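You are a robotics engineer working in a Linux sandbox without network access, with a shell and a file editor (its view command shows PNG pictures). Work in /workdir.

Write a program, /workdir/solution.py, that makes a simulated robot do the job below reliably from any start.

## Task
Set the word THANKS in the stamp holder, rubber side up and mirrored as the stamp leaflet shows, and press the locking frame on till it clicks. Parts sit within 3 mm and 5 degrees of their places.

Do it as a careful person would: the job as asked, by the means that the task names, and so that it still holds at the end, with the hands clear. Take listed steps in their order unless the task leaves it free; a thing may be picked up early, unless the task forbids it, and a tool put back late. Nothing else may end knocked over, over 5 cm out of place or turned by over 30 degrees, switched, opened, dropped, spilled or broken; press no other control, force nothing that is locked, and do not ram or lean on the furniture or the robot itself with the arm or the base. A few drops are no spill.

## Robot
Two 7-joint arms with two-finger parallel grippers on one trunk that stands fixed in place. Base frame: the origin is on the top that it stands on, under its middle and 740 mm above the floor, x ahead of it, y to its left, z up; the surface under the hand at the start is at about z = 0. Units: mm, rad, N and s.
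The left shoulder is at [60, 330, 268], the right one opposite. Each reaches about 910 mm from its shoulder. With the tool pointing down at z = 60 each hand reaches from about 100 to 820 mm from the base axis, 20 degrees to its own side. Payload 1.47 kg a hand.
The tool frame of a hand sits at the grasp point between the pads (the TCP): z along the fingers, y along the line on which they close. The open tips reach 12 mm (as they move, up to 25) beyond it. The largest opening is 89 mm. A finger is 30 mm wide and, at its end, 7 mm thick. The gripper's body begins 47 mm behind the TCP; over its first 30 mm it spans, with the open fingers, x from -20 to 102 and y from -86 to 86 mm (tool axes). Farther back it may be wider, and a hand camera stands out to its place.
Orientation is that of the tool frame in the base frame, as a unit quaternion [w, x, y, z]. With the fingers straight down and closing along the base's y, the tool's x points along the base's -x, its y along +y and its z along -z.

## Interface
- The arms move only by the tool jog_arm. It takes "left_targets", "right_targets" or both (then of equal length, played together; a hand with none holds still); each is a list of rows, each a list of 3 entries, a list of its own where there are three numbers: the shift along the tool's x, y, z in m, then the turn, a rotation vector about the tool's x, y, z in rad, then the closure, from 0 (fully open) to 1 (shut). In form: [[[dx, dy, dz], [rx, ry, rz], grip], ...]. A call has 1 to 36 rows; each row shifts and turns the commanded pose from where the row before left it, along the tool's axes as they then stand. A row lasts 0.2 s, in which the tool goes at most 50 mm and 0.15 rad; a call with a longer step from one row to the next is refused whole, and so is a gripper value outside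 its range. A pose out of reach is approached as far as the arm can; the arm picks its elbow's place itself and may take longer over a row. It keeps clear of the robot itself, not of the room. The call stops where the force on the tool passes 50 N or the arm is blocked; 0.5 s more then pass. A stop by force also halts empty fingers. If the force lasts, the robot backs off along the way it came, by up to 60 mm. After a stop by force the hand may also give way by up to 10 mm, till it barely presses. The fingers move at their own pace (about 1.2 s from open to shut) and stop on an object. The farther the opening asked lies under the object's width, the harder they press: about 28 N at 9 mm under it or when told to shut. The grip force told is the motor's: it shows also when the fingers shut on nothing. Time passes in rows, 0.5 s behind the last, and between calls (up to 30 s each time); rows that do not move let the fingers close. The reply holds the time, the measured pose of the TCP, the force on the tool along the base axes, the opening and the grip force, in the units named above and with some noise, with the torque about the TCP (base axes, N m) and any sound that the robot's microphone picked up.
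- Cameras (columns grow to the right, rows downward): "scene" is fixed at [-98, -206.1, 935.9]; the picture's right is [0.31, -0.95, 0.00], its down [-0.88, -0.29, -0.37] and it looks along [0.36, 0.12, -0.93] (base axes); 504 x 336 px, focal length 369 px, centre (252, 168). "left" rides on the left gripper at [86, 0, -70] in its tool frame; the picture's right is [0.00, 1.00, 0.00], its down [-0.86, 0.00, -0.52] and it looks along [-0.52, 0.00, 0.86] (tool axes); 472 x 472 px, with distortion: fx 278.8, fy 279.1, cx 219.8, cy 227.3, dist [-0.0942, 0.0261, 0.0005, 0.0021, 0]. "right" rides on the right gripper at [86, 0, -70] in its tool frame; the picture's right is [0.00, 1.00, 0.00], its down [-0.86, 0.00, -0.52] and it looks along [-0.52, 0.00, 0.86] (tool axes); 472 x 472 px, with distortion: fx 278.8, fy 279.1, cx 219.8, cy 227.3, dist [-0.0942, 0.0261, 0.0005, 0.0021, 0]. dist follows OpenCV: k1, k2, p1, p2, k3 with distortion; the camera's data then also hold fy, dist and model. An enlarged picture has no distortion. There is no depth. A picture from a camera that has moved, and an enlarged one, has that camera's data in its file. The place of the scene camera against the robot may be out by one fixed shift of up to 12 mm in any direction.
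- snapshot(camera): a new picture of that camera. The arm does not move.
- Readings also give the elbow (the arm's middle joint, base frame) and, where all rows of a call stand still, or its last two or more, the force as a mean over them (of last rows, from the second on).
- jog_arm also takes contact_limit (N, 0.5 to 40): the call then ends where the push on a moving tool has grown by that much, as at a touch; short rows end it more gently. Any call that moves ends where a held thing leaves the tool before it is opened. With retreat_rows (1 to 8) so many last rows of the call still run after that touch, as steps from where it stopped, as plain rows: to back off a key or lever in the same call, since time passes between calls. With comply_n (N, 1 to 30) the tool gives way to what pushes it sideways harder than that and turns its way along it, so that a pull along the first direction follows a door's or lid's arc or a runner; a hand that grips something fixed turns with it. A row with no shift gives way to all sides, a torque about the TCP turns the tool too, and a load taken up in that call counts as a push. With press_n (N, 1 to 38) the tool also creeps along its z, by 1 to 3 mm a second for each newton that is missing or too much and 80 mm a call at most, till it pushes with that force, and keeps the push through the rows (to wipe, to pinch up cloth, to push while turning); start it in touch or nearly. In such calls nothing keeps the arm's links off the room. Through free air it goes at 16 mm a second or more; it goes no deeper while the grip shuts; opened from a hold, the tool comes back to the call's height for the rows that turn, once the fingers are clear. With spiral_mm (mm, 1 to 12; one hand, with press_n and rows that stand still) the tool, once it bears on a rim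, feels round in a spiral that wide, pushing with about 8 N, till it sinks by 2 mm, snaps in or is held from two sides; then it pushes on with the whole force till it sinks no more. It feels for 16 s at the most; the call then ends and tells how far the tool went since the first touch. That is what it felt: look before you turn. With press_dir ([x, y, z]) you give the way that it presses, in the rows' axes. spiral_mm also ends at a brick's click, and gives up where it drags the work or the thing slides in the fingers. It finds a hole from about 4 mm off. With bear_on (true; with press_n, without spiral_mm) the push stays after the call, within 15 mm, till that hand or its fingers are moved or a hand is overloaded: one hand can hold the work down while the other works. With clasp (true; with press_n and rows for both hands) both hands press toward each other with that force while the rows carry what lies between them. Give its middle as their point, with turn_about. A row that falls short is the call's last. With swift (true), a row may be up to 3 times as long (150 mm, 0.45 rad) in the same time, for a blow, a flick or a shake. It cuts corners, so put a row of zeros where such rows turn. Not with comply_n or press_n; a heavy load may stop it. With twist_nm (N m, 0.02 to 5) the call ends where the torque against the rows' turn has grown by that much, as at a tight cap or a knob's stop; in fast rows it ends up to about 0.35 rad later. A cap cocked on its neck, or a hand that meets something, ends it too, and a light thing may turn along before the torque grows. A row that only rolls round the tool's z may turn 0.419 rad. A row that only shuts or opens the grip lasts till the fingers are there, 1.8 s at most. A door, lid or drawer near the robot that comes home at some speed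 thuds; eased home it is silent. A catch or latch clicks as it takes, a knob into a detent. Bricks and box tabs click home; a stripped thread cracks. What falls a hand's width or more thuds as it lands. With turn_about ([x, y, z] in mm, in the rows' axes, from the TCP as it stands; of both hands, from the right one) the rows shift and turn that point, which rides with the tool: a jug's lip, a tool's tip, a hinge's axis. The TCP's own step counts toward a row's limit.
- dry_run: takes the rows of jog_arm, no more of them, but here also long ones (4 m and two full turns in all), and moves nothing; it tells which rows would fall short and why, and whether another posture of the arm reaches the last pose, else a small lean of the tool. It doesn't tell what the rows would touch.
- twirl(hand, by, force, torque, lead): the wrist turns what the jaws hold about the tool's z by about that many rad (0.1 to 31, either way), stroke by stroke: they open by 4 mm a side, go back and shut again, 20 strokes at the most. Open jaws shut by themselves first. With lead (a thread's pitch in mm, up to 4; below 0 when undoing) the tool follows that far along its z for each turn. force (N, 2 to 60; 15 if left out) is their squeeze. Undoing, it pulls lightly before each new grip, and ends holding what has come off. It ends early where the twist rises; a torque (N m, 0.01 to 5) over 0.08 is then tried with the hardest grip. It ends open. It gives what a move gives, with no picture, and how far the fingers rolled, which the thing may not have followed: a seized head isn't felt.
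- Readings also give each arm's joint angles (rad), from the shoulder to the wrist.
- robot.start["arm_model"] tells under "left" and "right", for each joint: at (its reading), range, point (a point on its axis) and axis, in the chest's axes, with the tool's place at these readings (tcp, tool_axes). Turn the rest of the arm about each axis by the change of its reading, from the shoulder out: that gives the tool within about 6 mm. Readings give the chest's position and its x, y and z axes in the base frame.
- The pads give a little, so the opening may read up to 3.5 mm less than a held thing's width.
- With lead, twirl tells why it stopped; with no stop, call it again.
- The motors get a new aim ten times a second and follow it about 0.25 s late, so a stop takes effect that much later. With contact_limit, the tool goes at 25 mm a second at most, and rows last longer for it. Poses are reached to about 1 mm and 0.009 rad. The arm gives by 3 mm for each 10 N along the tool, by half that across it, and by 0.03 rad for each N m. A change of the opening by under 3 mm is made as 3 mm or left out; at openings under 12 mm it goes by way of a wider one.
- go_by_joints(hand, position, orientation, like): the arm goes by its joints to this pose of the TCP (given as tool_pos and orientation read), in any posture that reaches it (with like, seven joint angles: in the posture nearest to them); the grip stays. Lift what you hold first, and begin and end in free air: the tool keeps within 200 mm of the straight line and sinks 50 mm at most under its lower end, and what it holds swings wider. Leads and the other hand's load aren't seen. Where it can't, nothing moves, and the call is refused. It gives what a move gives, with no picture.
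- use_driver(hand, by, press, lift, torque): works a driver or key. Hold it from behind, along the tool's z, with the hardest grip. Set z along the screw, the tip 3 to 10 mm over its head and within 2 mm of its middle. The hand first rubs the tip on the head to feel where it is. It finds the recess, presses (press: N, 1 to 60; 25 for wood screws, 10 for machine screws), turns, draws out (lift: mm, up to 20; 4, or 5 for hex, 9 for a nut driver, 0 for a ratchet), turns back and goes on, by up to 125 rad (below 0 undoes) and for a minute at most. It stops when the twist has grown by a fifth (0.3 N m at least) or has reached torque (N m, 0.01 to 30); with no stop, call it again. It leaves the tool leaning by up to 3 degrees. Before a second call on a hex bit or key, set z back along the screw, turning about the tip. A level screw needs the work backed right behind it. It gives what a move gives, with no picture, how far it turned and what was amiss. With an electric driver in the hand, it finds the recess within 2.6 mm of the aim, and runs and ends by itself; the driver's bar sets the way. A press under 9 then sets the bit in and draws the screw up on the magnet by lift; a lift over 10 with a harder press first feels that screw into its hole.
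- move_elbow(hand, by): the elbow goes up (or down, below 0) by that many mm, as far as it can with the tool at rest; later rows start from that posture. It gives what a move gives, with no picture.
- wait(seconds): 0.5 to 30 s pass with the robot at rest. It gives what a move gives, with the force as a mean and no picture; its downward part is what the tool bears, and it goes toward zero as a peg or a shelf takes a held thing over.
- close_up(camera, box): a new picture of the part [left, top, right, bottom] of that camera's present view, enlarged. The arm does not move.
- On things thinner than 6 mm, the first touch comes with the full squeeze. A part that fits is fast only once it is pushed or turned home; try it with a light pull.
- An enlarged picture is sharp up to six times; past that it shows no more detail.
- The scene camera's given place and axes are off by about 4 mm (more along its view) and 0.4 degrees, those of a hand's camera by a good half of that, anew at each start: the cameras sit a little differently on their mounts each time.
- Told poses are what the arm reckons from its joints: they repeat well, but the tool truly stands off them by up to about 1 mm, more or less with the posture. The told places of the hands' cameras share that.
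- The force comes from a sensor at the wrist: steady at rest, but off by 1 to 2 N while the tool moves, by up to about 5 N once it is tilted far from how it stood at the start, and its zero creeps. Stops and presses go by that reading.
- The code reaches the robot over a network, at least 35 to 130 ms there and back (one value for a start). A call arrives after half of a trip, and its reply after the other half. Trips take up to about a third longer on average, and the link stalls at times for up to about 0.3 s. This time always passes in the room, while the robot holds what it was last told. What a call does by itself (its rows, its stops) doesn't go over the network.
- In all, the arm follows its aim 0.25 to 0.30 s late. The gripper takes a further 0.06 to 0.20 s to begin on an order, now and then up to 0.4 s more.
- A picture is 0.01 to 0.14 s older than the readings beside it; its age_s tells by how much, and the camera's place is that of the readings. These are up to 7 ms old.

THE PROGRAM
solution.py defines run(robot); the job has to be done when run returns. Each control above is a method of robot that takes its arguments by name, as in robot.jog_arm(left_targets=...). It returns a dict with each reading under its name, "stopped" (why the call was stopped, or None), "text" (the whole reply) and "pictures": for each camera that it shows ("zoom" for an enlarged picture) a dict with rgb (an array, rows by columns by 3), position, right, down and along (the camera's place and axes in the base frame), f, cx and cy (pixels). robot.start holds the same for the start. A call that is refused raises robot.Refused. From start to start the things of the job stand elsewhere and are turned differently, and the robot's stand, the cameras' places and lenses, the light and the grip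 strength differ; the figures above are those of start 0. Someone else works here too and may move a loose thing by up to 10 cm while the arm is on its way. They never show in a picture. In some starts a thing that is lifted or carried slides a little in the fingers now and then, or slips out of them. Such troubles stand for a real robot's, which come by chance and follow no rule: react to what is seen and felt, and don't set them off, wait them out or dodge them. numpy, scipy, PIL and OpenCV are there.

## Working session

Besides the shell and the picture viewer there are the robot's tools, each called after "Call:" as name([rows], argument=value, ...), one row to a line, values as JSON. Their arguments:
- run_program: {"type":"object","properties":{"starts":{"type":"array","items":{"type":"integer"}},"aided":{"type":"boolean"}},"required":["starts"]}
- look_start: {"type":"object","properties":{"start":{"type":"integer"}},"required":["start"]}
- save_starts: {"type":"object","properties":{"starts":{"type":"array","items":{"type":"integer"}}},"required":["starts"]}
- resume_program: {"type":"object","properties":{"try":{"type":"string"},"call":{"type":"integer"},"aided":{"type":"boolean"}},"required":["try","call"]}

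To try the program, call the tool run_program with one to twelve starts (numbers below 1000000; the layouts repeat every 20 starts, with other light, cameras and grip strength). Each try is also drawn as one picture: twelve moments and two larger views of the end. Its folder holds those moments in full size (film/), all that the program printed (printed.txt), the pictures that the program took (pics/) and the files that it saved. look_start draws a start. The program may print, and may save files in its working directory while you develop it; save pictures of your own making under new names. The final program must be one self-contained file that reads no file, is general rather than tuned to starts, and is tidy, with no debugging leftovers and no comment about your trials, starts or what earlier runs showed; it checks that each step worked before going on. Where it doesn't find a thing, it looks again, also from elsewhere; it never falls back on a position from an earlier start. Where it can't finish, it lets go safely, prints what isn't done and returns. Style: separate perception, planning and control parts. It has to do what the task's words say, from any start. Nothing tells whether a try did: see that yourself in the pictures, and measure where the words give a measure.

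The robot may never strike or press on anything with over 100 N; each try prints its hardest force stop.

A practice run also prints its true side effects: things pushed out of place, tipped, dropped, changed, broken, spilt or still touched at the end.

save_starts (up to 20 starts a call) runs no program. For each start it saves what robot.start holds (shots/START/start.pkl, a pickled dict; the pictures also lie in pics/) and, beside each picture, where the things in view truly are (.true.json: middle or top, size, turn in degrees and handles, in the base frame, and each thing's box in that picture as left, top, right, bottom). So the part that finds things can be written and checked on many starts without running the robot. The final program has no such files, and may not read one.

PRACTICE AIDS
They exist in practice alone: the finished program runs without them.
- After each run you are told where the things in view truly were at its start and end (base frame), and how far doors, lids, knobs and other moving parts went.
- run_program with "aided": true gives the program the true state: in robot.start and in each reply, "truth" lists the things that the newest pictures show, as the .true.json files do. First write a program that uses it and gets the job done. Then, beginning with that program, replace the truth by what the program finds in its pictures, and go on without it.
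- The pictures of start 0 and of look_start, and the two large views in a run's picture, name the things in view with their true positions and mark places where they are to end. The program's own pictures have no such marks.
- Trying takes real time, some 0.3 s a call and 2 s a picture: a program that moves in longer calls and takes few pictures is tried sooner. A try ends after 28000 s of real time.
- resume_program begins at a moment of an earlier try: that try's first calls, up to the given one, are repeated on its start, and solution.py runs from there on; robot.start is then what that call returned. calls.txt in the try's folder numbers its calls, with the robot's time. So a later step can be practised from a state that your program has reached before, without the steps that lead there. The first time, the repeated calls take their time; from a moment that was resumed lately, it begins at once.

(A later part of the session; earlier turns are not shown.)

```bash
cd /workdir/dev; cat src/p5_plan.py
```

```text
# ======================================================================================
# Planning
# ======================================================================================

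DOWN = np.diag([1.0, -1.0, -1.0])
WIDEST, FINGER_HALF_WIDTH, FINGER_LENGTH = 89.0, 15.0, 37.0
WORKER, HELPER = 'right', 'left'
PRESS_OPENING = 25.0
CARRY_HEIGHTS = (105.0, 125.0, 160.0, 210.0, 280.0, 360.0)
# Places in free air by which an arm may go, with y counted toward its own side.
HUBS = ((260, -40, 200), (250, 140, 220), (250, 260, 330), (270, 420, 230), (170, 560, 300))
# By how much the fingers open wider than a part, and what that costs.
SPARE_OPENINGS = ((14, 0), (9, 8))
MEETING_PLACE = np.array([345.0, 0.0, 330.0])
STEEPEST_HOOK = 35 * DEG
# The cost of a place from which a peg has to be moved once more before it gets any further.
AWKWARD_PLACE = 60.0


def tool_axes(azimuth, tilt=0.0):
    """Fingers down, the camera's side toward an azimuth; a tilt lifts the camera."""
    return turn(Z * azimuth) @ DOWN @ turn(Y * tilt)


def lean_and_azimuth(axes):
    """A tool's orientation as a turn about the vertical followed by a lean away from it."""
    lean = unit(np.cross(-Z, axes[:, 2])) * angle_between(-Z, axes[:, 2])
    return lean, heading(turn(-lean) @ axes[:, 0])


def finger_reach(opening):
    return float(np.interp(opening, (38, 46, 67, WIDEST), (25, 23.2, 19.5, 12)))


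def finger_boxes(opening):
    tip, half, wide = finger_reach(opening), opening / 2, FINGER_HALF_WIDTH
    steps = ((7, 0, 8), (13, 8, FINGER_LENGTH), (24, FINGER_LENGTH, 62))
    return [Box((-wide, side * half, tip - near), (wide, side * (half + thick), tip - far))
            for side in (-1, 1) for thick, near, far in steps]


def finger_shade(tool, opening):
    """The room next to shut fingers, where their edges and those of a held part cannot be told apart."""
    return [Box((-FINGER_HALF_WIDTH, side * (opening / 2 - 2.3), -10), (FINGER_HALF_WIDTH, side * (opening / 2 + 5), 24), tool)
            for side in (-1, 1)]


class ArmModel:
    """An arm's joints and the room that its hand takes."""

    SPARE_ANGLE = 0.2

    def __init__(self, model, chest, mount):
        self.zero, self.range = np.array(model['at']), np.array(model['range'])
        self.points, self.axes = apply(chest, model['point']), np.array(model['axis']) @ chest[:3, :3].T
        self.tool = chest @ pose(np.transpose(model['tool_axes']), model['tcp'])
        self.shoulder = self.points[0]
        self.mount = mount
        self.body = [Box((-24, -64, -100), (27, 64, -45)), Box((-42, -52, -290), (42, 52, -100)),
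                     Box((-66, -30, -125), (-36, 30, -83)), Box((20, -22, -105), (mount[0, 3], 22, -72)),
                     Box((-18, -18, -30), (18, 18, 5), mount)]

    def forward(self, joints):
        """The tool's pose, and a point on each joint's axis with that axis."""
        rotation, shift, points, axes = np.eye(3), np.zeros(3), [], []
        for angle, point, axis in zip(joints - self.zero, self.points, self.axes):
            points.append(rotation @ point + shift)
            axes.append(rotation @ axis)
            rotation = rotation @ turn(axis * angle)
            shift = points[-1] - rotation @ point
        return pose(rotation, shift) @ self.tool, np.array(points), np.array(axes)

    def solve(self, target, joints, elbow_lean=0.0):
        """Joint angles for a tool pose, reached from the given ones; or None."""
        joints = np.array(joints, float)
        for _ in range(25):
            tool, points, axes = self.forward(joints)
            miss = np.r_[(target[:3, 3] - tool[:3, 3]) / 300, turn_vector(target[:3, :3] @ tool[:3, :3].T),
                         0.15 * (elbow_lean - joints[2])]
            slope = np.vstack([np.cross(axes, tool[:3, 3] - points).T / 300, axes.T, 0.15 * np.eye(7)[2]])
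            step = np.linalg.solve(slope.T @ slope + 1e-3 * np.eye(7), slope.T @ miss)
            joints += step / max(1.0, np.abs(step).max() / 0.6)
            if np.abs(miss[:6]).max() < 0.01 and np.abs(step).max() < 0.05:
                return joints
        return None

    def strain(self, joints):
        """0 for an easy posture, rising toward a joint's end or a straight wrist, and infinite beyond."""
        if joints is None:
            return np.inf
        spare = min((joints - self.range[:, 0]).min(), (self.range[:, 1] - joints).min(), joints[5])
        return np.inf if spare < self.SPARE_ANGLE else max(0.0, 0.6 - spare)

    def posture(self, target):
        seed = self.zero.copy()
        seed[0] += self.axes[0, 2] * (heading(target[:3, 3] - self.shoulder) - heading(self.tool[:3, 3] - self.shoulder))
        tool, _, axes = self.forward(seed)
        seed[6] += axes[6, 2] * wrap(lean_and_azimuth(target[:3, :3])[1] - lean_and_azimuth(tool[:3, :3])[1])
        joints = self.solve(target, seed)
        if joints is not None:
            joints[6] = wrap(joints[6])
        return joints

    @functools.lru_cache(maxsize=None)
    def skin(self, opening):
        """Points on the hand, and for each by how many grades it needs more room than a fingertip."""
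        fingers = np.vstack([box.skin(3 if box.pose[2, 3] > -15 else 7) for box in finger_boxes(opening)])
        body = np.vstack([box.skin(13) for box in self.body])
        return np.vstack([fingers, body]), np.repeat((0, 2), (len(fingers), len(body)))

    def limbs(self, joints):
        """Points around the elbow, the forearm and the wrist."""
        points = self.forward(joints)[1]
        middles = np.vstack([points[2], np.linspace(points[3], points[4], 7), points[6]])
        return (middles[:, None] + 60 * unit(np.array(list(itertools.product((-1, 0, 1), repeat=3))))).reshape(-1, 3)


class Relief:
    """The height of the obstacles over the table, swollen by each of several margins (its grades).

    The arms also keep away from the wall on the right and from the shelf over the table's far side.
    """

    SHELF_FRONT, SHELF_UNDERSIDE = 415, 555
    MARGINS = (1.5, 3, 5, 7.5, 10, 13)
    CORNER, SIZE = np.array([-100, -650]), np.array([800, 1300])

    def __init__(self, boxes, columns):
        heights = np.zeros(self.SIZE[::-1], np.float32)
        outlines = [(corners[:, 2].max(), corners[:, :2]) for corners in (box.corners() for box in boxes)]
        circle = np.array([turn(Z * angle)[:2, 0] for angle in np.arange(24) * np.pi / 12])
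        outlines += [(top, middle[:2] + radius * circle) for middle, radius, top in columns]
        for top, outline in sorted(outlines, key=lambda pair: pair[0]):
            cv2.fillConvexPoly(heights, cv2.convexHull(np.int32(np.round(16 * (outline - self.CORNER)))), top, shift=4)
        self.wall, self.layers, swollen = -590, [], 0
        for margin in self.MARGINS:
            size = 2 * (int(margin) - swollen) + 1
            heights, swollen = cv2.dilate(heights, cv2.getStructuringElement(cv2.MORPH_ELLIPSE, (size, size))), int(margin)
            self.layers.append(heights + margin)
        self.layers = np.array(self.layers)

    def clear(self, points, grades):
        if (points[:, 1] < self.wall).any() or ((points[:, 0] > self.SHELF_FRONT) & (points[:, 2] > self.SHELF_UNDERSIDE)).any():
            return False
        cells = np.clip(np.rint(points[:, :2] - self.CORNER).astype(int), 0, self.SIZE - 1)
        return bool((points[:, 2] >= self.layers[grades, cells[:, 1], cells[:, 0]]).all())

    def crowding(self, points, extra_grades):
        """0 where the points have ample room, more where they have little, and infinite where they have none."""
        for grade, cost in enumerate((np.inf, 18.0, 10.0, 4.0)):
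            if not self.clear(points, grade + extra_grades):
                return cost
        return 0.0


def cheapest_first(options, extra_cost):
    """Go through (cost, option) pairs by their cost plus an extra one, which is worked out only when needed."""
    heap = [(cost, index, False) for index, (cost, _) in enumerate(options)]
    heapq.heapify(heap)
    while heap:
        cost, index, complete = heapq.heappop(heap)
        if complete:
            yield options[index][1]
        elif np.isfinite(extra := extra_cost(options[index][1])):
            heapq.heappush(heap, (cost + extra, index, True))


@dataclass
class Grasp:
    """A way to take a part: the tool's pose in the part's frame, the width gripped and the opening before."""
    hand: str
    tool: np.ndarray
    width: float
    opening: float


def settled(peg):
    """Where a peg comes to rest when it is let go in this pose."""
    lean = angle_between(peg[:3, 2], Z)
    if lean > 30 * DEG:
        return peg
    return resting(turn(unit(np.cross(peg[:3, 2], Z)) * lean) @ peg[:3, :3], peg[:3, 3], lowest_of(peg))


def flat_frame(point, yaw, over):
    """The frame lying on the mat under a point, face up or turned over."""
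    at = level_pose(*point[:2], MAT_TOP, yaw)
    return shifted(at, -Z * FRAME_TAB) @ FRAME_OVER if over else at


def squared(part_in_tool):
    """A part's pose in the tool once the fingers have shut on it and pushed it square and to their middle."""
    axes = part_in_tool[:3, :3]
    across = axes[:, np.abs(axes[1]).argmax()]
    across = across * np.sign(across[1])
    pads = pose(at=(0, 0, 20))
    result = pads @ pose(turn(unit(np.cross(across, Y)) * angle_between(across, Y))) @ inverse(pads) @ part_in_tool
    return shifted(result, -Y * middle_of(result)[1])


# Ways for the fingers to close on a peg, as tool axes in its frame: on its broad sides, its narrow sides or its ends.
BROAD_SIDES, NARROW_SIDES, ENDS = (0, 1), (2, 3), (4, 5)
PEG_HOLDS = [tool_axes(spin * DEG) for spin in (180, 0, 90, 270)] + [turn(X * roll * DEG) @ DOWN for roll in (90, -90)]


@functools.lru_cache(maxsize=None)
def peg_grips(hold, pitch):
    """The places for fingers that come to a peg from one direction, as (cost, tool pose, width).

    The pitch is in degrees about the line on which they close. The cost grows as the pads cover less of the peg.
    """
    axes = PEG_HOLDS[hold] @ turn(Y * pitch * DEG)
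    flat = np.abs(axes[:, 1]) < 0.5

    def face(half, low, high):
        ticks = [np.arange(a + 0.5, b) if spans else [0] for spans, a, b in zip(flat, (-half[0], -half[1], low), (*half, high))]
        return (np.array(list(itertools.product(*ticks))) - PEG_MIDDLE * flat) @ axes

    foot, body = face(PEG_FOOT, 0, PEG_SHOULDER), face(PEG_BODY, PEG_SHOULDER, PEG_BODY_TOP)
    letter = face(PEG_LETTER, PEG_PAD_TOP, PEG_HEIGHT)
    grips = []
    for across, depth in itertools.product(np.arange(-22.5, 23, 3), np.arange(-11, 11, 2)):
        def covered(points, margin=0.0):
            return ((np.abs(points[:, 0] - across) < FINGER_HALF_WIDTH + margin) & (points[:, 2] < depth + margin)).sum()

        if hold in ENDS:
            width, area = PEG_HEIGHT, 0.7 * covered(letter)
        elif hold in NARROW_SIDES:
            width, area = 2 * PEG_BODY[0], covered(foot) + covered(body)
        elif covered(foot, 3.0):
            width, area = 2 * PEG_FOOT[1], 0.6 * covered(foot)
        else:
            width, area = 2 * PEG_BODY[1], covered(body)
        if area >= 50:
            at = PEG_MIDDLE + axes @ (across, 0, depth - finger_reach(width))
            grips.append((3000 / min(area, 320) + 0.1 * abs(across), pose(axes, at), width))
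    return grips


class Planner:
    """Chooses grasps, places to set a peg down, and ways through the air."""

    BEYOND_VIEW = [Box((-100, 470, 0), (700, 650, 130)), Box((450, -650, 0), (700, -450, 110))]

    def __init__(self, scene, models):
        self.scene, self.models = scene, models
        self.columns = [(np.zeros(2), 36, 1000)] + [(model.shoulder, 52, 330) for model in models.values()]
        self.ruled_out = collections.defaultdict(list)
        self.laid_at = []
        self.arm_costs = {}

    def relief(self, without=(), slimmed=0):
        columns = [(middle, radius - slimmed, top) for middle, radius, top in self.columns]
        return Relief(self.BEYOND_VIEW + self.scene.solids(without), columns)

    def rule_out(self, hand, tool, distance, degrees):
        """Offer no more poses that are this near to one that failed."""
        self.ruled_out[hand].append((tool, distance, degrees))

    def is_ruled_out(self, hand, tool):
        return any(is_near(tool, *failed) for failed in self.ruled_out[hand])

    def hand_cost(self, hand, tool, opening, relief):
        points, grades = self.models[hand].skin(round(opening))
        return relief.crowding(apply(tool, points), grades)

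    def arm_cost(self, hand, tool, relief):
        """What it costs the arm to hold its tool in a pose; poses that are much alike share one answer."""
        key = (hand, *np.round(tool[:3, :3].ravel() * 12), *np.round(tool[:3, 3] / 25))
        if key not in self.arm_costs:
            model = self.models[hand]
            joints = model.posture(tool)
            strain = model.strain(joints)
            self.arm_costs[key] = 30 * strain if np.isfinite(strain) and relief.clear(model.limbs(joints), -1) else np.inf
        return self.arm_costs[key]

    def pose_cost(self, hand, tool, opening, relief):
        cost = np.inf if self.is_ruled_out(hand, tool) else self.hand_cost(hand, tool, opening, relief)
        return cost if cost == np.inf else cost + self.arm_cost(hand, tool, relief)

    def best_grasps(self, options, part, relief, own_cost=lambda grasp: 0.0):
        """Of (cost, grasp) pairs, go through those for which the hand has room, the best first."""
        def extra_cost(grasp):
            cost, tool = own_cost(grasp), part @ grasp.tool
            if cost == np.inf or self.hand_cost(grasp.hand, tool, grasp.width, relief) == np.inf:
                return np.inf  # the fingers would shut on a neighbour as well
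            return cost + self.pose_cost(grasp.hand, tool, grasp.opening, relief)

        return (grasp for grasp in cheapest_first(options, extra_cost) if not self.is_ruled_out(grasp.hand, part @ grasp.tool))

    def peg_grasps(self, letter, due):
        """Purposes and grasps for a loose peg, from those that finish it to those that only get it further."""
        peg = self.scene.loose[letter]
        if due and stands(peg):
            yield 'insert', self.grasps_for_pocket(letter, peg)
        for hand in (WORKER, HELPER):
            yield 'stand', self.grasps_for_moving(hand, letter, peg, upright=True)
            yield 'lay', self.grasps_for_moving(hand, letter, peg, upright=False)

    def grasps_for_pocket(self, letter, peg):
        """Grasps with which a standing peg goes straight into its pocket, the best first.

        The fingers close across the row, and the camera looks at the pocket from the row's empty side.
        """
        options = [(cost + 0.4 * abs(pitch) + tight, Grasp(WORKER, tool, width, width + spare))
                   for hold in self.pocket_holds(letter) for pitch in range(-15, 26, 5)
                   for cost, tool, width in peg_grips(hold, pitch) for spare, tight in SPARE_OPENINGS
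< truncated 14 characters >     if width == 2 * PEG_BODY[1] and cost < 30]

        def own_cost(grasp):
            seen = self.foot_seen(grasp.tool)
            return 25 * (1 - seen) if seen >= 0.55 and self.room_in_row(letter, grasp.tool) >= 2.2 else np.inf

        yield from self.best_grasps(options, peg, self.relief([letter]), own_cost)

    def foot_seen(self, tool):
        """How much of a held peg's foot the camera sees past the fingers; it is what the peg is aimed by."""
        side = np.sign(tool[0, 0]) * PEG_FOOT[0]
        edge = apply(inverse(tool), np.linspace((side, PEG_FOOT[1], 0), (side, PEG_FOOT[1], PEG_SHOULDER), 12))
        edge[:, 1] = np.abs(edge[:, 1])
        eye = self.models[WORKER].mount[:3, 3] * (1, 0, 1)
        return 1 - np.any([box.hides(edge, eye) for box in finger_boxes(2 * PEG_BODY[1])], axis=0).mean()

    def room_in_row(self, letter, tool):
        """The least gap from the fingers to the holder and the seated pegs, with the held peg in its pocket."""
        at = self.seated_pose(letter, tool) @ tool
        points, grades = self.models[WORKER].skin(round(2 * PEG_BODY[1]))
        points = apply(at, points[grades == 0])
        others = [self.scene.holder @ seat(other) for other in self.scene.seated]
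        boxes = HOLDER.solids(self.scene.holder) + [PEG.solids(other)[1] for other in others]
        return min(box.distance(points).min() for box in boxes)

    @staticmethod
    def pocket_holds(letter):
        return BROAD_SIDES if letter in SAME_UPSIDE_DOWN else BROAD_SIDES[:1]

    def seated_pose(self, letter, tool):
        """A peg's pose in its pocket; one that reads the same upside down goes in the way that suits the grasp."""
        at = self.scene.holder @ seat(letter)
        return at @ HALF_TURN if letter in SAME_UPSIDE_DOWN and tool[0, 0] > 0 else at

    def grasps_for_moving(self, hand, letter, peg, upright):
        """Grasps with which a peg can be moved to a free place, to stand or else to lie there, the best first."""
        relief, spots, options = self.relief([letter]), self.free_spots(letter), []
        points, grades = self.models[hand].skin(30)
        for hold, pitch in itertools.product(range(len(PEG_HOLDS)), range(-180, 180, 5)):
            axes = PEG_HOLDS[hold] @ turn(Y * pitch * DEG)
            rest = self.rest_for(axes, upright)
            turned = [peg[:3, :3] @ axes, rest @ axes]
            leans = [angle_between(option[:, 2], -Z) for option in turned]
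            if max(abs(option[2, 1]) for option in turned) > 0.55 or max(leans) > 76 * DEG:
                continue
            sags = [(points @ option[2] - np.take(Relief.MARGINS, grades + 1)).min() for option in turned]
            ends = (shifted(peg, -Z * lowest_of(peg)), resting(rest, np.zeros(3), 0.0))
            effort = 12 * np.square(leans).sum() + 30 * abs(turned[0][2, 1])
            for cost, tool, width in peg_grips(hold, pitch):
                if min(at[2] @ tool[:, 3] + sag for at, sag in zip(ends, sags)) > 0:
                    options += [(cost + effort + tight, Grasp(hand, tool, width, width + spare))
                                for spare, tight in SPARE_OPENINGS]
        misses = collections.Counter()
        for grasp in self.best_grasps(options, peg, relief):
            kind = tuple(np.round(grasp.tool[:3, :3].ravel(), 2))
            if misses[kind] < 2 and next(self.places(letter, grasp, upright, relief, spots), None) is not None:
                yield grasp
            else:
                misses[kind] += 1

    @staticmethod
    def rest_for(axes, upright):
        """How a peg that is held with these tool axes is let go, with the tool leaning least and no finger under it.

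        An upright peg may be let go on an edge of its foot, from where it settles by itself.
        """
        if upright:
            lean = lean_and_azimuth(axes)[0]
            return turn(-unit(lean) * np.clip(np.linalg.norm(lean) - 30 * DEG, 0, 18 * DEG))
        rests = [lying @ turn(Z * roll) for lying in (ON_SIDE, ON_SHOULDER) for roll in (0, np.pi)]
        return min(rests, key=lambda rest: rest[2] @ axes[:, 2] + 3 * abs(rest[2] @ axes[:, 1]))

    def free_spots(self, letter):
        """Flat places with nothing near and well apart from each other, as (cost, point)."""
        grid = np.stack(np.meshgrid(np.arange(130, 460, 12), np.arange(-372, 375, 12), [0.0]), -1).reshape(-1, 3)
        levels = [self.scene.levels_under(grid + 24 * (turn(Z * a) @ X)) for a in np.arange(8) * np.pi / 4]
        grid[:, 2] = np.max(levels, axis=0)
        others = self.scene.solids([letter, BOARD]) + BOARD.solids(self.scene.board)[1:]
        free = np.min([box.distance(grid + 14 * Z) for box in others]
                      + [np.linalg.norm(grid[:, :2] - middle[:2], axis=1) - radius - 64
                         for middle, radius, _ in self.columns], axis=0)
        costs = 0.4 * np.maximum(0, 60 - free) + 0.04 * np.linalg.norm(grid[:, :2] - (270, -40), axis=1)
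        for other, at in self.scene.loose.items():
            if other != letter and not stands(at):
                costs += 0.2 * np.maximum(0, 150 - np.linalg.norm(grid - middle_of(at), axis=1))
        costs[(np.ptp(levels, axis=0) > 0.5) | (grid[:, 2] > MAT_TOP + 1) | (free < 34)] = np.inf
        spots = []
        while np.isfinite(costs.min()):
            spots.append((costs.min(), grid[costs.argmin()]))
            costs[np.linalg.norm(grid - spots[-1][1], axis=1) < 50] = np.inf
        return spots

    def places(self, letter, grasp, upright, relief=None, spots=None):
        """Poses in which a held peg can be let go and is then easy to take again, the best first."""
        relief, spots = relief or self.relief([letter]), spots or self.free_spots(letter)
        rest = resting(self.rest_for(grasp.tool[:3, :3], upright), np.zeros(3), 0.0)
        options = [(cost, level_pose(*point, yaw) @ rest) for cost, point in spots for yaw in np.arange(0, 360, 20) * DEG
                   if grasp.hand == WORKER or point[1] > 0]
        if upright:
            retakes = [inverse(rest) @ settled(rest) @ pose(PEG_HOLDS[hold], PEG_HOLDS[hold] @ (4.5, 0, -48))
                       for hold in self.pocket_holds(letter)]
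        else:
            options = [(cost, at) for cost, at in options if not any(is_near(at, other, 40, 30) for other in self.laid_at)]
            retakes = []
            for pitch in (-55, 60):
                axes = min((PEG_HOLDS[hold] @ turn(Y * pitch * DEG) for hold in BROAD_SIDES + NARROW_SIDES),
                           key=lambda option: rest[2, :3] @ option[:, 2])
                retakes.append(pose(axes, 26 * Z + 6 * rest[2, :3] - 25 * axes[:, 2]))

        def extra_cost(at):
            cost = self.pose_cost(grasp.hand, at @ grasp.tool, grasp.width + 10, relief)
            if cost == np.inf:
                return cost
            return cost + min(AWKWARD_PLACE, *(self.pose_cost(WORKER, at @ tool, 34, relief) for tool in retakes))

        return (at for at in cheapest_first(options, extra_cost) if not self.is_ruled_out(grasp.hand, at @ grasp.tool))

    def frame_grasps(self, frame):
        """Purposes and grasps for the frame, from those that finish it to those that only get it further."""
        if lies_flat(frame) and frame[2, 2] < 0:
            yield 'flip', self.grasps_for_frame(HELPER, frame)
            yield 'flip', self.grasps_for_frame(WORKER, frame)
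        else:
            yield 'insert' if lies_flat(frame) else 'lay', self.grasps_for_frame(WORKER, frame)
        yield 'drag', self.hooks_for_frame(frame)

    def grasps_for_frame(self, hand, frame):
        """Grasps across the frame's long sides, at best with the camera toward the end that goes over the last letter."""
        top, width = inverse(frame) @ face_up(frame), 2 * FRAME_HALF[1]
        spin = 0 if frame[:3, 0] @ self.scene.holder[:3, 0] < 0 else np.pi
        options = [(0.4 * abs(along) + tight + 20 * turned + 6 * short,
                    Grasp(hand, top @ pose(tool_axes(spin + turned), (along, 0, FRAME_TAB + short + finger_reach(width))),
                          width, width + spare))
                   for along in range(-48, 49, 12) for spare, tight in SPARE_OPENINGS
                   for turned in (0, np.pi) for short in (0.3, 2.2)]
        if abs(frame[2, 1]) < np.sin(20 * DEG):
            yield from self.best_grasps(options, frame, self.relief([FRAME]))

    def hooks_for_frame(self, frame):
        """Places for shut fingertips in the frame's window, from where they can drag it away from what it touches."""
        top, relief = face_up(frame), self.relief([FRAME])
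        roll = np.arctan2(top[2, 1], top[2, 2])
        axes = top[:3, :3] @ turn(X * (np.clip(roll, -STEEPEST_HOOK, STEEPEST_HOOK) - roll))
        for depth, along, spin in itertools.product((6.5, 4, 2.5), (0, 12, -12), (0, np.pi)):
            tips = apply(top, (along, 0, FRAME_HEIGHT - depth))
            tool = pose(axes @ tool_axes(spin), tips + axes[:, 2] * finger_reach(0))
            if not self.is_ruled_out(WORKER, tool) and np.isfinite(self.pose_cost(WORKER, shifted(tool, Z), 0, relief)):
                yield Grasp(WORKER, inverse(frame) @ tool, 0, 0)

    def drag(self, frame, tool):
        """Poses for a tool hooked into the frame that draw it flat, a short way toward the side with more room."""
        middle, yaw = apply(frame, FRAME_MIDDLE), heading(frame[:3, 0])
        ends = [shifted(flat_frame(middle, yaw, frame[2, 2] < 0), turn(Z * yaw) @ (0, side * 30, 0)) for side in (-1, 1)]
        rails = BOARD.solids(self.scene.board)[1:]

        def room(end):
            points = apply(end, FRAME_SKIN)
            return min(box.distance(points).min() for box in self.scene.solids([FRAME, BOARD]) + rails)

        end = max(ends, key=room)
        aside = unit((end[:3, 3] - middle) * (1, 1, 0))
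        downhill = frame[:3, 1] * np.sign(frame[:3, 1] @ aside)
        tips = apply(face_up(end), ((inverse(frame) @ tool)[0, 3], 0, FRAME_HEIGHT - (6.5 if end[2, 2] > 0 else 4)))
        slid = shifted(tool, 12 * unit(aside + downhill))
        upright = pose(tool_axes(lean_and_azimuth(tool[:3, :3])[1]), tips + Z * finger_reach(0))
        return line(tool, slid, 4) + line(slid, upright, 4)

    def frame_places(self, former, over):
        """Places on the mat where the frame can lie free, face up or turned over, the nearest to its former pose first."""
        scene = self.scene
        relief, skin = self.relief([FRAME]), Box((-92, -45, MAT_TOP + 8), (92, 45, MAT_TOP + 8.1)).skin(6)
        yaw = heading(scene.holder[:3, 0]) + np.pi * (former[:3, 0] @ scene.holder[:3, 0] < 0)
        spots = [apply(scene.board, (x, y, 0)) for x in range(-105, 106, 15) for y in range(-90, 91, 10)]
        for spot in sorted(spots, key=lambda spot: np.linalg.norm(spot - former[:3, 3])):
            if relief.clear(apply(level_pose(*spot[:2], 0, yaw), skin), 0):
                yield flat_frame(spot, yaw, over)
                yield flat_frame(spot, yaw + np.pi, over)

    def meeting(self, giver, frame_in_tool):
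        """The poses of two hands that face each other in the air, the second one about to take the frame from the first."""
        across = -np.sign(self.models[giver].shoulder[1]) * Y
        giving = pose(np.stack([Z, np.cross(across, Z), across], 1), MEETING_PLACE - 25 * across)
        middle = apply(frame_in_tool, FRAME_MIDDLE)
        aside = 48 * (1 if middle[0] > 0 else -1)
        return giving, giving @ pose(turn(X * np.pi), (aside, middle[1], middle[2] + finger_reach(2 * FRAME_HALF[1]) - 6))

    def swing_is_free(self, hand, start, end, points, relief):
        """Whether an arm can go straight by its joints from one posture to another, with these points on its hand."""
        model = self.models[hand]
        return all(relief.clear(apply(model.forward(joints)[0], points), -1) and relief.clear(model.limbs(joints), 0)
                   for joints in np.linspace(start, end, 2 + int(np.abs(end - start).max() / 0.04)))

    def route(self, hand, tool, joints, goal, opening, load, declined):
        """The shortest way to a pose over a goal, as a list of (pose, joints); or None.

        The first pose lies straight over the tool; from there the arm swings by its joints,
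        but not between postures like those for which the robot has declined to.
        """
        model, relief = self.models[hand], self.relief(slimmed=12)
        points, outward = np.vstack([model.skin(round(opening))[0], load]), np.sign(model.shoulder[1])
        relief.wall = min(relief.wall, model.limbs(joints)[:, 1].min() - 10)  # an elbow may leave from where it is
        stops = []

        def add(at, posture):
            if posture is None or not self.swing_is_free(hand, posture, posture, points, relief):
                return []
            stops.append((at, posture))
            return [len(stops) - 1]

        def above(at):
            return [lifted_to(at, height) for height in sorted({max(at[2, 3], height) for height in CARRY_HEIGHTS})]

        @functools.cache
        def is_free(a, b):
            swing = stops[a][1], stops[b][1]
            is_new = all(np.abs(np.subtract(swing, other)).max() > 0.25 for other in declined)
            return is_new and self.swing_is_free(hand, *swing, points, relief)

        def length(path):
            """A swing that rolls the wrist while it bends it counts for more."""
            turns = np.abs(np.diff([stops[stop][1] for stop in path], axis=0))
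            heights = stops[path[0]][0][2, 3] + stops[path[-1]][0][2, 3]
            return (0.5 + turns.max(1) + 0.5 * turns[:, 4] * turns[:, 6]).sum() + 0.005 * heights

        starts = [stop for at in above(tool) for stop in add(at, model.solve(at, joints, joints[2]))]
        ends = [stop for at in above(goal) if np.isfinite(model.strain(end := model.posture(at))) for stop in add(at, end)]
        hubs = []
        for x, y, z in HUBS * bool(ends):
            for roll in (joints[6], stops[ends[0]][1][6]):
                posture = np.r_[model.posture(pose(tool_axes(-outward), (x, outward * y, z)))[:6], roll]
                hubs += add(model.forward(posture)[0], posture)
        for count in range(3):
            paths = [(start, *via, end) for start in starts for via in itertools.permutations(hubs, count) for end in ends]
            for path in sorted(paths, key=length):
                if all(map(is_free, path, path[1:])):
                    return [stops[stop] for stop in path]
        return None


ROW_SHIFT, ROW_TURN = 36.0, 0.125


def line(start, end, step=ROW_SHIFT):
    """Poses from a start to an end, in steps that fit a row each."""
    distance, angle = gap(start, end)
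    count = int(np.ceil(max(distance / step, angle / ROW_TURN) - 1e-6))
    return [blend(start, end, (index + 1) / count) for index in range(count)]


def lifted_to(at, height):
    return shifted(at, Z * max(0.0, height - at[2, 3]))
```

```bash
cd /workdir/dev; cat src/p6_control.py
```

```text
# ======================================================================================
# Control
# ======================================================================================

class Mishap(Exception):
    """A step did not work out; the job takes stock and tries again."""


class Refusal(Mishap):
    """The robot would not carry out a call."""


class Link:
    """The robot, with its latest readings."""

    def __init__(self, robot):
        self.robot = robot
        self.readings = dict(robot.start)
        self.clicks = 0

    def call(self, control, **arguments):
        try:
            reply = getattr(self.robot, control)(**arguments)
        except self.robot.Refused as refusal:
            raise Refusal(f'{control} was refused: {refusal}') from refusal
        self.readings.update(reply)
        self.clicks += bool(re.search(r'heard:.*(snap|click)', reply.get('text', '')))
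        return reply


class Arm:
    """One arm with its gripper."""

    ROWS_PER_CALL = 36
    WIDEST_TURN = 40 * DEG  # larger turns are made by the joints, so that the wrist is not wound up

    def __init__(self, link, side):
        self.link, self.side = link, side
        self.closure = 0.0

    def reading(self, name):
        return self.link.readings[f'{self.side}_{name}']

    @property
    def tool(self):
        w, x, y, z = self.reading('orientation')
        return pose(Rotation.from_quat((x, y, z, w)).as_matrix(), self.reading('tool_pos'))

    @property
    def opening(self):
        return self.reading('opening')

    @property
    def joints(self):
        return np.array(self.reading('joint angles'))

    def rows(self, poses):
        """Rows that lead through poses; each makes up for the rounding of the one before."""
        at, rows = self.tool, []
        for target in poses:
            step = inverse(at) @ target
            shift, spin = np.round(step[:3, 3], 1), np.round(turn_vector(step), 4)
            at = at @ pose(turn(spin), shift)
            rows.append([(shift / 1000).tolist(), spin.tolist(), self.closure])
        return rows

    def jog(self, rows, **options):
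        reply = self.link.call('jog_arm', **{f'{self.side}_targets': rows}, **options)
        note('  jog', self.side[0], len(rows), options, self.tool[:3, 3], 'q', self.joints, 'F', self.reading('ft_force'), 'op', self.opening, reply['stopped'], extras(reply))  # DEV
        return reply

    def follow(self, poses, **options):
        """Go through poses; returns why the arm stopped on the way, or None."""
        if poses and gap(self.tool, poses[-1])[1] > self.WIDEST_TURN:
            raise Mishap(f'the {self.side} wrist would have to turn too far')
        rows = self.rows(poses)
        for first in range(0, len(rows), self.ROWS_PER_CALL):
            if stopped := self.jog(rows[first:first + self.ROWS_PER_CALL], **options)['stopped']:
                return stopped
        return None

    def move(self, target, step=ROW_SHIFT, **options):
        return self.follow(line(self.tool, target, step), **options)

    def travel(self, target):
        """Move through free air, unless the tool is as good as there."""
        if not is_near(self.tool, target, 3, 1.5) and (stopped := self.move(target)):
            raise Mishap(f'the {self.side} arm was stopped on its way: {stopped}')

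    def rise(self, height):
        """Go straight up; a stop because something has left the fingers doesn't end that."""
        target = shifted(self.tool, Z * height)
        if 'left the tool' in (self.move(target, 25) or ''):
            self.move(target, 25)

    def swing(self, target, joints):
        """Go by the joints to a pose, in the posture nearest to the given one; False if the robot declines."""
        x, y, z, w = Rotation.from_matrix(target[:3, :3]).as_quat().tolist()
        try:
            reply = self.link.call('go_by_joints', hand=self.side, position=target[:3, 3].tolist(),
                                   orientation=[w, x, y, z], like=joints.tolist())
        except Refusal as refusal:
            note('  declined', refusal)  # DEV
            return False
        note('  swing', self.side[0], self.tool[:3, 3], 'q', self.joints, self.joints - joints, reply['stopped'], extras(reply))  # DEV
        if reply['stopped']:
            raise Mishap(f'the {self.side} arm was stopped on its way: {reply["stopped"]}')
        return True

    def dry_run(self, poses):
        return self.link.call('dry_run', **{f'{self.side}_targets': self.rows(poses)})['text']

    def reaches(self, poses):
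        """Whether the arm can go straight through these poses from its present posture."""
        text = self.dry_run(poses)
        if 'fall short' in text: note('  dry', text[:260])  # DEV
        return 'fall short' not in text

    def has_posture_for(self, target):
        text = self.dry_run([target])
        return 'fall short' not in text or 'another posture' in text

    def set_opening(self, opening):
        self.closure = round(float(np.clip(1 - opening / WIDEST, 0, 1)), 3)
        self.jog(self.rows([self.tool]))

    def rest(self):
        self.link.call('wait', seconds=0.5)


class Camera:
    """A hand's camera, with the corrections found for its mount and its colours."""

    SMALLEST_BOX = 72

    def __init__(self, arm, picture):
        self.arm = arm
        self.mount = inverse(arm.tool) @ View(picture).told
        self.focus = np.array([picture['f'], picture.get('fy', picture['f'])])
        self.centre = np.array([picture['cx'], picture['cy']])
        self.distortion = np.array(picture.get('dist', np.zeros(5)), float)
        self.size = picture['rgb'].shape[0]
        self.mount_fix, self.balance = None, np.ones(3)

    def tool_for(self, position, along, right):
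        """The tool's pose with the camera at a position, looking along a direction."""
        along = unit(np.asarray(along, float))
        down = unit(np.cross(along, right))
        return pose(np.stack([np.cross(down, along), down, along], 1), position) @ inverse(self.mount)

    def tool_facing(self, point, axes, height):
        """The tool's pose with these axes from which a point shows clear of the fingers, so far below the camera."""
        ray = axes @ self.mount[:3, :3] @ (0, -0.25, 1)
        return pose(axes, point + ray * height / ray[2] - axes @ self.mount[:3, 3])

    def look(self, point=None, half=0.0):
        """A view of all that the camera sees, or enlarged to so many mm around a point."""
        box = [0, 0, self.size, self.size]
        if point is not None:
            local = apply(inverse(self.arm.tool @ self.mount), point)
            flat = np.clip(local[:2] / max(local[2], 1.0), -1.2, 1.2)
            radius = flat @ flat
            middle = self.centre + self.focus * flat * (1 + self.distortion[0] * radius + self.distortion[1] * radius ** 2)
            reach = int(np.clip(half * self.focus[0] / max(local[2], 1.0), self.SMALLEST_BOX / 2, self.size / 2))
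            middle = np.clip(middle.astype(int), reach, self.size - reach)
            box = [*(middle - reach).tolist(), *(middle + reach).tolist()]
        picture = self.arm.link.call('close_up', camera=self.arm.side, box=box)['pictures']['zoom']
        fingers = [finger.placed(self.arm.tool, 0.8) for finger in finger_boxes(self.arm.opening)]
        return View(picture, np.eye(4) if self.mount_fix is None else self.mount_fix, self.balance, fingers)
```

```bash
cd /workdir/dev; sed -n 1,380p src/p7_job.py
```

```text
# ======================================================================================
# The job
# ======================================================================================

class Hand:
    """An arm, its camera and what it holds."""

    def __init__(self, link, side):
        self.side = side
        self.arm = Arm(link, side)
        self.camera = Camera(self.arm, link.readings['pictures'][side])
        chest = pose(np.transpose(link.readings['chest axes']), link.readings['chest position'])
        self.model = ArmModel(link.readings['arm_model'][side], chest, self.camera.mount)
        self.outward = np.sign(self.model.shoulder[1])
        self.parked = False
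        self.holding = self.purpose = self.taken_from = self.part_in_tool = self.part_in_camera = None

    @property
    def shape(self):
        return FRAME if self.holding is FRAME else PEG

    @property
    def part(self):
        return self.arm.tool @ self.part_in_tool

    def tool_for(self, part):
        return part @ inverse(self.part_in_tool)

    def grip(self, name, part, purpose):
        """Take note that the fingers have shut on a part in a pose."""
        self.holding, self.purpose, self.taken_from = name, purpose, part
        self.part_in_tool, self.part_in_camera = squared(inverse(self.arm.tool) @ part), None

    def load(self):
        """Points on what the hand holds, in the tool's frame."""
        boxes = [] if self.holding is None else self.shape.solids(self.part_in_tool)
        return np.vstack([np.zeros((0, 3))] + [box.skin(8) for box in boxes])

    def feel(self):
        """Notice if the fingers have lost what they held."""
        self.arm.rest()
        if self.arm.opening < 12:
            self.holding = None


class Job:
    # The camera's place, the point that it looks at, and by how many degrees it is turned about the vertical.
    VIEWPOINTS = [((185, -70, 470), (385, -10, 0), 0), ((200, 60, 400), (350, 140, 0), 0), ((200, -200, 400), (385, -240, 0), 0),
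                  ((280, 170, 300), (370, 300, 0), 0), ((190, 0, 360), (140, 0, 0), -60)]
    SIDES = [((125, 31), (125, 15), (100, 10)), ((40, 0), (25, 12)), ((-45, 10), (-30, 0)), ((-130, 15), (-110, 5))]
    PARKING = {WORKER: pose(tool_axes(120 * DEG), (330, -450, 250)), HELPER: pose(tool_axes(0), (-110, 660, 330))}
    DITHER = [(0, 0), (0, 0), (0.5, 0), (-0.5, 0), (0, 0.5), (0, -0.5)]
    HOVER = 55.0
    STEPS_PER_PART, MISHAPS_IN_A_ROW = 50, 8

    def __init__(self, robot):
        self.link = Link(robot)
        self.hands = {side: Hand(self.link, side) for side in (WORKER, HELPER)}
        self.worker = self.hands[WORKER]
        self.scene = Scene()
        self.planner = Planner(self.scene, {side: hand.model for side, hand in self.hands.items()})
        self.moved_aside, self.mishaps = set(), 0
        self.word_checked = self.locked = False

    # ---- Moving about

    def park(self, hand):
        if not hand.parked and not self.go(hand, self.PARKING[hand.side]):
            raise Mishap(f'the {hand.side} arm found no way to its parking place')
        hand.parked = True

    def go(self, hand, goal, then=()):
        """Go up, across and down to a pose from which further ones are in reach; False if there is no such way."""
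        arm = hand.arm
        if np.isinf(hand.model.strain(hand.model.posture(goal))) or not all(map(arm.has_posture_for, [*then, goal])):
            return False
        declined = []
        while len(declined) < 6:
            route = self.planner.route(hand.side, arm.tool, arm.joints, goal, arm.opening, hand.load(), declined)
            if route is None:
                break
            hand.parked = False
            arm.travel(route[0][0])
            if stop := next((stop for stop in route[1:] if not arm.swing(*stop)), None):
                declined.append((arm.joints, stop[1]))
            elif arm.reaches([goal, *then]):
                arm.travel(goal)
                return True
            else:
                break
        note('no route', hand.side, goal[:3, 3], arm.joints); dump('route', vars(self.scene), hand.side, arm.tool, arm.joints, goal, arm.opening, hand.load())  # DEV
        return False

    def bring_in(self, hand):
        """Make room for a hand, and get its camera ready."""
        for other in self.hands.values():
            if other is not hand:
                self.park(other)
        if hand.camera.mount_fix is None and self.scene.holder is not None:
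            self.calibrate(hand)

    def back_off(self):
        """Draw both hands back from the shelf, and raise the elbows."""
        for hand in self.hands.values():
            arm = hand.arm
            goal = lifted_to(shifted(arm.tool, X * min(0.0, 290 - arm.tool[0, 3])), 290)
            joints = hand.model.posture(goal)
            if joints is None or not arm.swing(goal, joints):
                arm.travel(goal)

    # ---- Looking

    def viewpoints(self):
        """Take the working hand from one viewpoint over the table to the next; with each mishap they shift a little."""
        hand = self.worker
        self.bring_in(hand)
        if hand.holding is None:
            hand.arm.set_opening(WIDEST)
        shift = min(8 * self.mishaps, 30) * turn(Z * 2.4 * self.mishaps) @ X
        for position, point, spin in self.VIEWPOINTS:
            if self.go(hand, hand.camera.tool_for(position + shift, np.subtract(point, position), turn(Z * spin * DEG) @ Y)):
                hand.arm.rest()
                yield hand.camera

    def survey(self):
        """Look anew for all that is not in a hand, from as many viewpoints as it takes."""
        scene = self.scene
        held = {hand.holding for hand in self.hands.values()}
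        missing = {BOARD, LEAFLET, HOLDER, FRAME, *WORD} - scene.seated - held
        if self.worker.camera.mount_fix is not None and scene.leaflet is not None:
            missing -= {BOARD, LEAFLET}
        sightings = {}
        for camera in self.viewpoints():
            missing -= self.find_furniture(camera, missing)
            if missing & {BOARD, LEAFLET, HOLDER}:
                continue
            if camera.mount_fix is None:
                self.calibrate(self.worker)
                scene.leaflet = None
                return self.survey()
            for letter, fit in self.find_pegs(camera, missing):
                if fit.support > sightings.get(letter, 0.0):
                    sightings[letter], scene.loose[letter] = fit.support, fit.pose
            missing -= {letter for letter, support in sightings.items() if support > SURE_PEG}
            note('survey', {k: middle_of(v).round() for k, v in scene.loose.items()}, scene.holder[:3, 3], len(missing))  # DEV
            if not missing:
                break
        for letter in missing & set(scene.loose) - set(sightings):
            del scene.loose[letter]
        if missing & {BOARD, LEAFLET, HOLDER}:
            raise Mishap('the board, the leaflet or the holder was not found')
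        if FRAME in missing:
            self.seek_frame()

    def circle(self, hand, point, height):
        """Take a hand's camera to four sides of a point, one after the other."""
        hand.arm.set_opening(WIDEST)
        ahead = heading(point - hand.model.shoulder)
        for side in self.SIDES:
            turns = (tool_axes(ahead - hand.outward * azimuth * DEG, tilt * DEG) for azimuth, tilt in side)
            if any(self.go(hand, hand.camera.tool_facing(point, axes, height)) for axes in turns):
                hand.arm.rest()
                yield hand.camera

    def seek_frame(self):
        """Look from all sides for a frame that does not lie face up on the mat."""
        scene = self.scene
        scene.frame = None
        for along in (0, 180, -180) if self.worker.holding is None else ():
            centre = apply(scene.board, (along, 20, MAT_TOP))
            views = [camera.look() for camera in self.circle(self.worker, centre, 260)]
            dump('fallen', [pack(view) for view in views], centre, vars(scene), self.link.readings.get('truth'))  # DEV
            if len(views) > 1 and (fit := find_fallen_frame(views, centre, scene)):
                scene.frame = fit.pose
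                return

    def find_furniture(self, camera, wanted):
        """Look for the larger ones of the wanted things, and return those found."""
        scene, view, found = self.scene, camera.look(), set()
        if BOARD in wanted:
            if (board := find_board(view, (280, 0))) is None:
                return found
            scene.board = board
            camera.balance = camera.balance * white_balance(view, board)
            found.add(BOARD)
        if LEAFLET in wanted and (leaflet := find_leaflet(view, scene.board)) is not None:
            scene.leaflet = leaflet
            found.add(LEAFLET)
        if HOLDER in wanted:
            for guess in (scene.holder, find_bar(view, holder_pattern(scene.seated), HOLDER_HEIGHT, scene.board)):
                if guess is not None and self.refit_holder([camera.look(guess[:3, 3], 110)], guess, freedom=ROUGHLY_LEVEL):
                    found.add(HOLDER)
                    break
        if FRAME in wanted:
            for guess in (scene.frame, find_bar(view, PATTERNS[FRAME], FRAME_HEIGHT, scene.board)):
                if guess is not None and self.refit_frame([camera.look(guess[:3, 3], 110)], guess, 0.8):
                    found.add(FRAME)
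                    break
        return found

    def refit_holder(self, views, guess, blockers=(), freedom=NEAR_LEVEL):
        """Fit the holder near a guess, by its own edges or else by the heads of the full row; False if it is not there."""
        scene = self.scene
        guess = on_mat(guess)
        pegs = [box for letter in scene.seated for box in PEG.solids(guess @ seat(letter), 1.5)]
        options = [(HOLDER, [*blockers, *pegs, *scene.blockers([HOLDER, BOARD, *scene.seated])], 0.78, 60)]
        if len(scene.seated) == len(WORD):
            options.append((ROW, blockers, 0.62, 200))
        for shape, hiding, least_support, least_count in options:
            fit = track(views, shape, guess, hiding, freedom, least_support + 0.14)
            for view in views[:1 + (shape is ROW)]: snap(view, [(shape, fit.pose)], hiding)  # DEV
            note('holder', shape is ROW, fit.pose[:3, 3], turn_vector(fit.pose) / DEG, round(fit.support, 2), fit.count)  # DEV
            if fit.support > least_support and fit.count > least_count:
                scene.holder = fit.pose
                return True
        return False

    def refit_frame(self, views, guess, least_support):
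        """Fit the frame near a guess; False if it is not there."""
        scene, blockers = self.scene, self.scene.blockers([FRAME, BOARD])
        fit = track(views, FRAME, guess, blockers, ROUGHLY_LEVEL if lies_flat(guess) else ANY_WAY, least_support + 0.1)
        snap(views[0], [(FRAME, fit.pose)], blockers); note('frame', apply(fit.pose, FRAME_MIDDLE), fit.pose[:3, 2], round(fit.support, 2), fit.count, round(scene.frame_gap(fit.pose), 1))  # DEV
        if fit.support > least_support and fit.count > 200 and abs(scene.frame_gap(fit.pose)) < 3.5:
            scene.frame = fit.pose
        return scene.frame is fit.pose

    def find_pegs(self, camera, wanted):
        """Look for the wanted pegs; gives a letter with a fit for each sighting, till there is a sure one."""
        scene = self.scene
        letters = [letter for letter in WORD if letter in wanted]
        tiles = [camera.look((x, y, 0), 135) for x in (130, 370) for y in (-300, -100, 100, 300) if letters]
        for tile in tiles:
            tile.blockers += LEAFLET.solids(scene.leaflet)

        def on_table(points):
            return (points[:, 0] > 0) & (points[:, 0] < 560) & (np.abs(points[:, 1]) < 460)

        def unlikeliness(spot):
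            """Wood looks much like some of the paints, so spots on the holder come last."""
            return HOLDER.solids(scene.holder)[0].distance(spot[1]) < 4, -spot[0]

        for letter in letters:
            spots = [spot for tile in tiles for spot in paint_spots(tile, letter, 22, on_table)]
            tried = []
            for _, point in sorted(spots, key=unlikeliness):
                if len(tried) < 12 and all(np.linalg.norm(point - other) > 20 for other in tried):
                    tried.append(point)
                    view = camera.look(point, 48)
                    dump('peg', pack(view), letter, point, vars(scene))  # DEV
                    if fit := find_peg(view, letter, point, scene):
                        yield letter, fit
                        if fit.support > SURE_PEG:
                            break

    def calibrate(self, hand):
        """Find how a hand's camera truly sits on its mount, by looking at the holder from four sides."""
        scene, camera, views, fits = self.scene, hand.camera, [], []
        top = apply(scene.holder, (0, 0, HOLDER_HEIGHT))
        for _ in self.circle(hand, top, 200):
            view = camera.look(top, 100)
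            view.blockers += scene.blockers([HOLDER, BOARD])
            fit = track([view], HOLDER, scene.holder, freedom=ROUGHLY_LEVEL)
            note('calib', fit.pose[:3, 3], fit.support)  # DEV
            if fit.support > 0.7:
                views.append(view)
                fits.append(fit)
        if len(views) < 3:
            raise Mishap(f'the {hand.side} camera did not see the holder from enough sides')
        camera.mount_fix, holder = solve_mount(views, fits)
        note('mount', camera.mount_fix[:3, 3], turn_vector(camera.mount_fix) / DEG, holder[:3, 3])  # DEV
        scene.holder = on_mat(holder)
        camera.balance = camera.balance * white_balance(camera.look(), scene.board)

    # ---- Taking and setting down

    def hover(self, grasps, part):
        """Bring a hand over the first of some grasps that the arm can reach, and return that grasp."""
        for grasp in itertools.islice(grasps, 200):
            hand, tool = self.hands[grasp.hand], part @ grasp.tool
            self.bring_in(hand)
            above = shifted(tool, Z * self.HOVER)
            if abs(hand.arm.opening - grasp.opening) > 3:
                hand.arm.set_opening(grasp.opening)
            near = is_near(hand.arm.tool, above, 25, 20)
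            if near and hand.arm.reaches([above, tool]) and not hand.arm.move(above) or self.go(hand, above, then=[tool]):
                hand.arm.rest()
                return grasp
            note('  out of reach', grasp.hand, tool[:3, 3], tool[:3, 2])  # DEV
            self.planner.rule_out(grasp.hand, tool, 5, 3)
        return None

    def hover_for(self, choices, part):
        """Of (purpose, grasps) pairs, the first purpose for which a hand gets over the part, with that grasp."""
        return next(((purpose, grasp) for purpose, grasps in choices if (grasp := self.hover(grasps, part))), (None, None))

    def take(self, name, grasp, part, purpose):
        """Come down on a part from above, grip it and lift it."""
        hand, tool = self.hands[grasp.hand], part @ grasp.tool
        arm = hand.arm
        arm.travel(shifted(tool, Z * 42))
        if arm.move(tool, 5, contact_limit=5):
            self.planner.rule_out(grasp.hand, tool, 12, 9)
            raise Mishap('the fingers met something on their way down')
        arm.set_opening(0)
        if not -4.5 < arm.opening - grasp.width < 3.5:
            shut_to = arm.opening
            arm.set_opening(max(grasp.opening, shut_to + 8))
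            raise Mishap(f'the fingers shut to {shut_to} mm')
        hand.grip(name, part, purpose)
        if name is FRAME:
            self.scene.frame = None
        else:
            del self.scene.loose[name]
        arm.rise(self.HOVER)
        self.check_hold(hand)

    def check_hold(self, hand):
        """See how the held part lies in the fingers now; returns the views taken of it."""
        hand.feel()
        if hand.holding is None:
            raise Mishap('the part slipped out of the fingers')
        tool, blockers = hand.arm.tool, self.scene.blockers([BOARD])
        if hand.holding is FRAME:
            shape, toward_camera = FRAME, np.sign(hand.part_in_tool[0, 0])
            views = [hand.camera.look(apply(hand.part, (toward_camera * x, 0, FRAME_HEIGHT)), 42) for x in (55, -20)]
        else:
            shape, blockers = LETTERED[hand.holding], blockers + finger_shade(tool, hand.arm.opening)
            views = [hand.camera.look(middle_of(hand.part), 30)]
        expected = hand.part if hand.part_in_camera is None else views[0].pose @ hand.part_in_camera
        fit = find_held(views, shape, tool, inverse(tool) @ expected, blockers)
        if shape is not FRAME and turned_round(views[0], hand.holding, fit.pose):
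            fit = find_held(views, shape, tool, inverse(tool) @ fit.pose @ HALF_TURN, blockers)
        for view in views: snap(view, [(shape, fit.pose)], blockers)  # DEV
        dump('held', [pack(v) for v in views], 'F' if hand.holding is FRAME else hand.holding, tool, inverse(tool) @ expected, vars(self.scene), fit.pose)  # DEV
        note('held', apply(inverse(tool), fit.pose[:3, 3]) - apply(inverse(tool), expected[:3, 3]), turn_vector(inverse(tool) @ fit.pose @ inverse(expected) @ tool) / DEG, round(fit.support, 2), fit.count)  # DEV
        if fit.support < 0.55:
            hand.purpose = 'drop'
            raise Mishap('the held part does not lie in the fingers as it should')
        hand.part_in_tool, hand.part_in_camera = inverse(tool) @ fit.pose, inverse(views[0].pose) @ fit.pose
        return views

    def let_go(self, hand):
        hand.arm.set_opening(hand.arm.opening + 10)
        hand.holding = None
        hand.arm.rise(self.HOVER)
        hand.arm.rest()

    def lower_and_let_go(self, hand, tool):
        """Bring the tool straight down toward a pose till the held part touches something, and let go."""
        arm = hand.arm
        arm.travel(shifted(tool, Z * 40))
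        if not arm.move(shifted(tool, Z * 6), 5, contact_limit=5):
            arm.move(shifted(tool, -Z * 12), 2, contact_limit=4)
        self.let_go(hand)

    def set_down(self, hand):
        """Put the held part down on a free place: a peg as its grasp was meant for, the frame where it came from."""
        name, arm = hand.holding, hand.arm
        self.bring_in(hand)
        if name is FRAME:
            places = self.planner.frame_places(hand.taken_from, over=hand.part_in_tool[2, 2] > 0)
        else:
            grasp = Grasp(hand.side, inverse(hand.part_in_tool), arm.opening, arm.opening + 10)
            kinds = (False, True) if hand.purpose == 'lay' else (True, False)
            places = itertools.chain.from_iterable(self.planner.places(name, grasp, upright) for upright in kinds)
        for place in itertools.islice(places, 60):
            tool = hand.tool_for(place)
            if self.go(hand, shifted(tool, Z * 45), then=[tool]):
                break
            self.planner.rule_out(hand.side, tool, 12, 9)
        else:
            raise Mishap('no free place is in reach')
        note('set down', hand.purpose, place[:3, 3])  # DEV
        if hand.purpose != 'drop':
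            self.check_hold(hand)
        self.lower_and_let_go(hand, hand.tool_for(place))
        if name is FRAME:
            self.scene.frame = place
```

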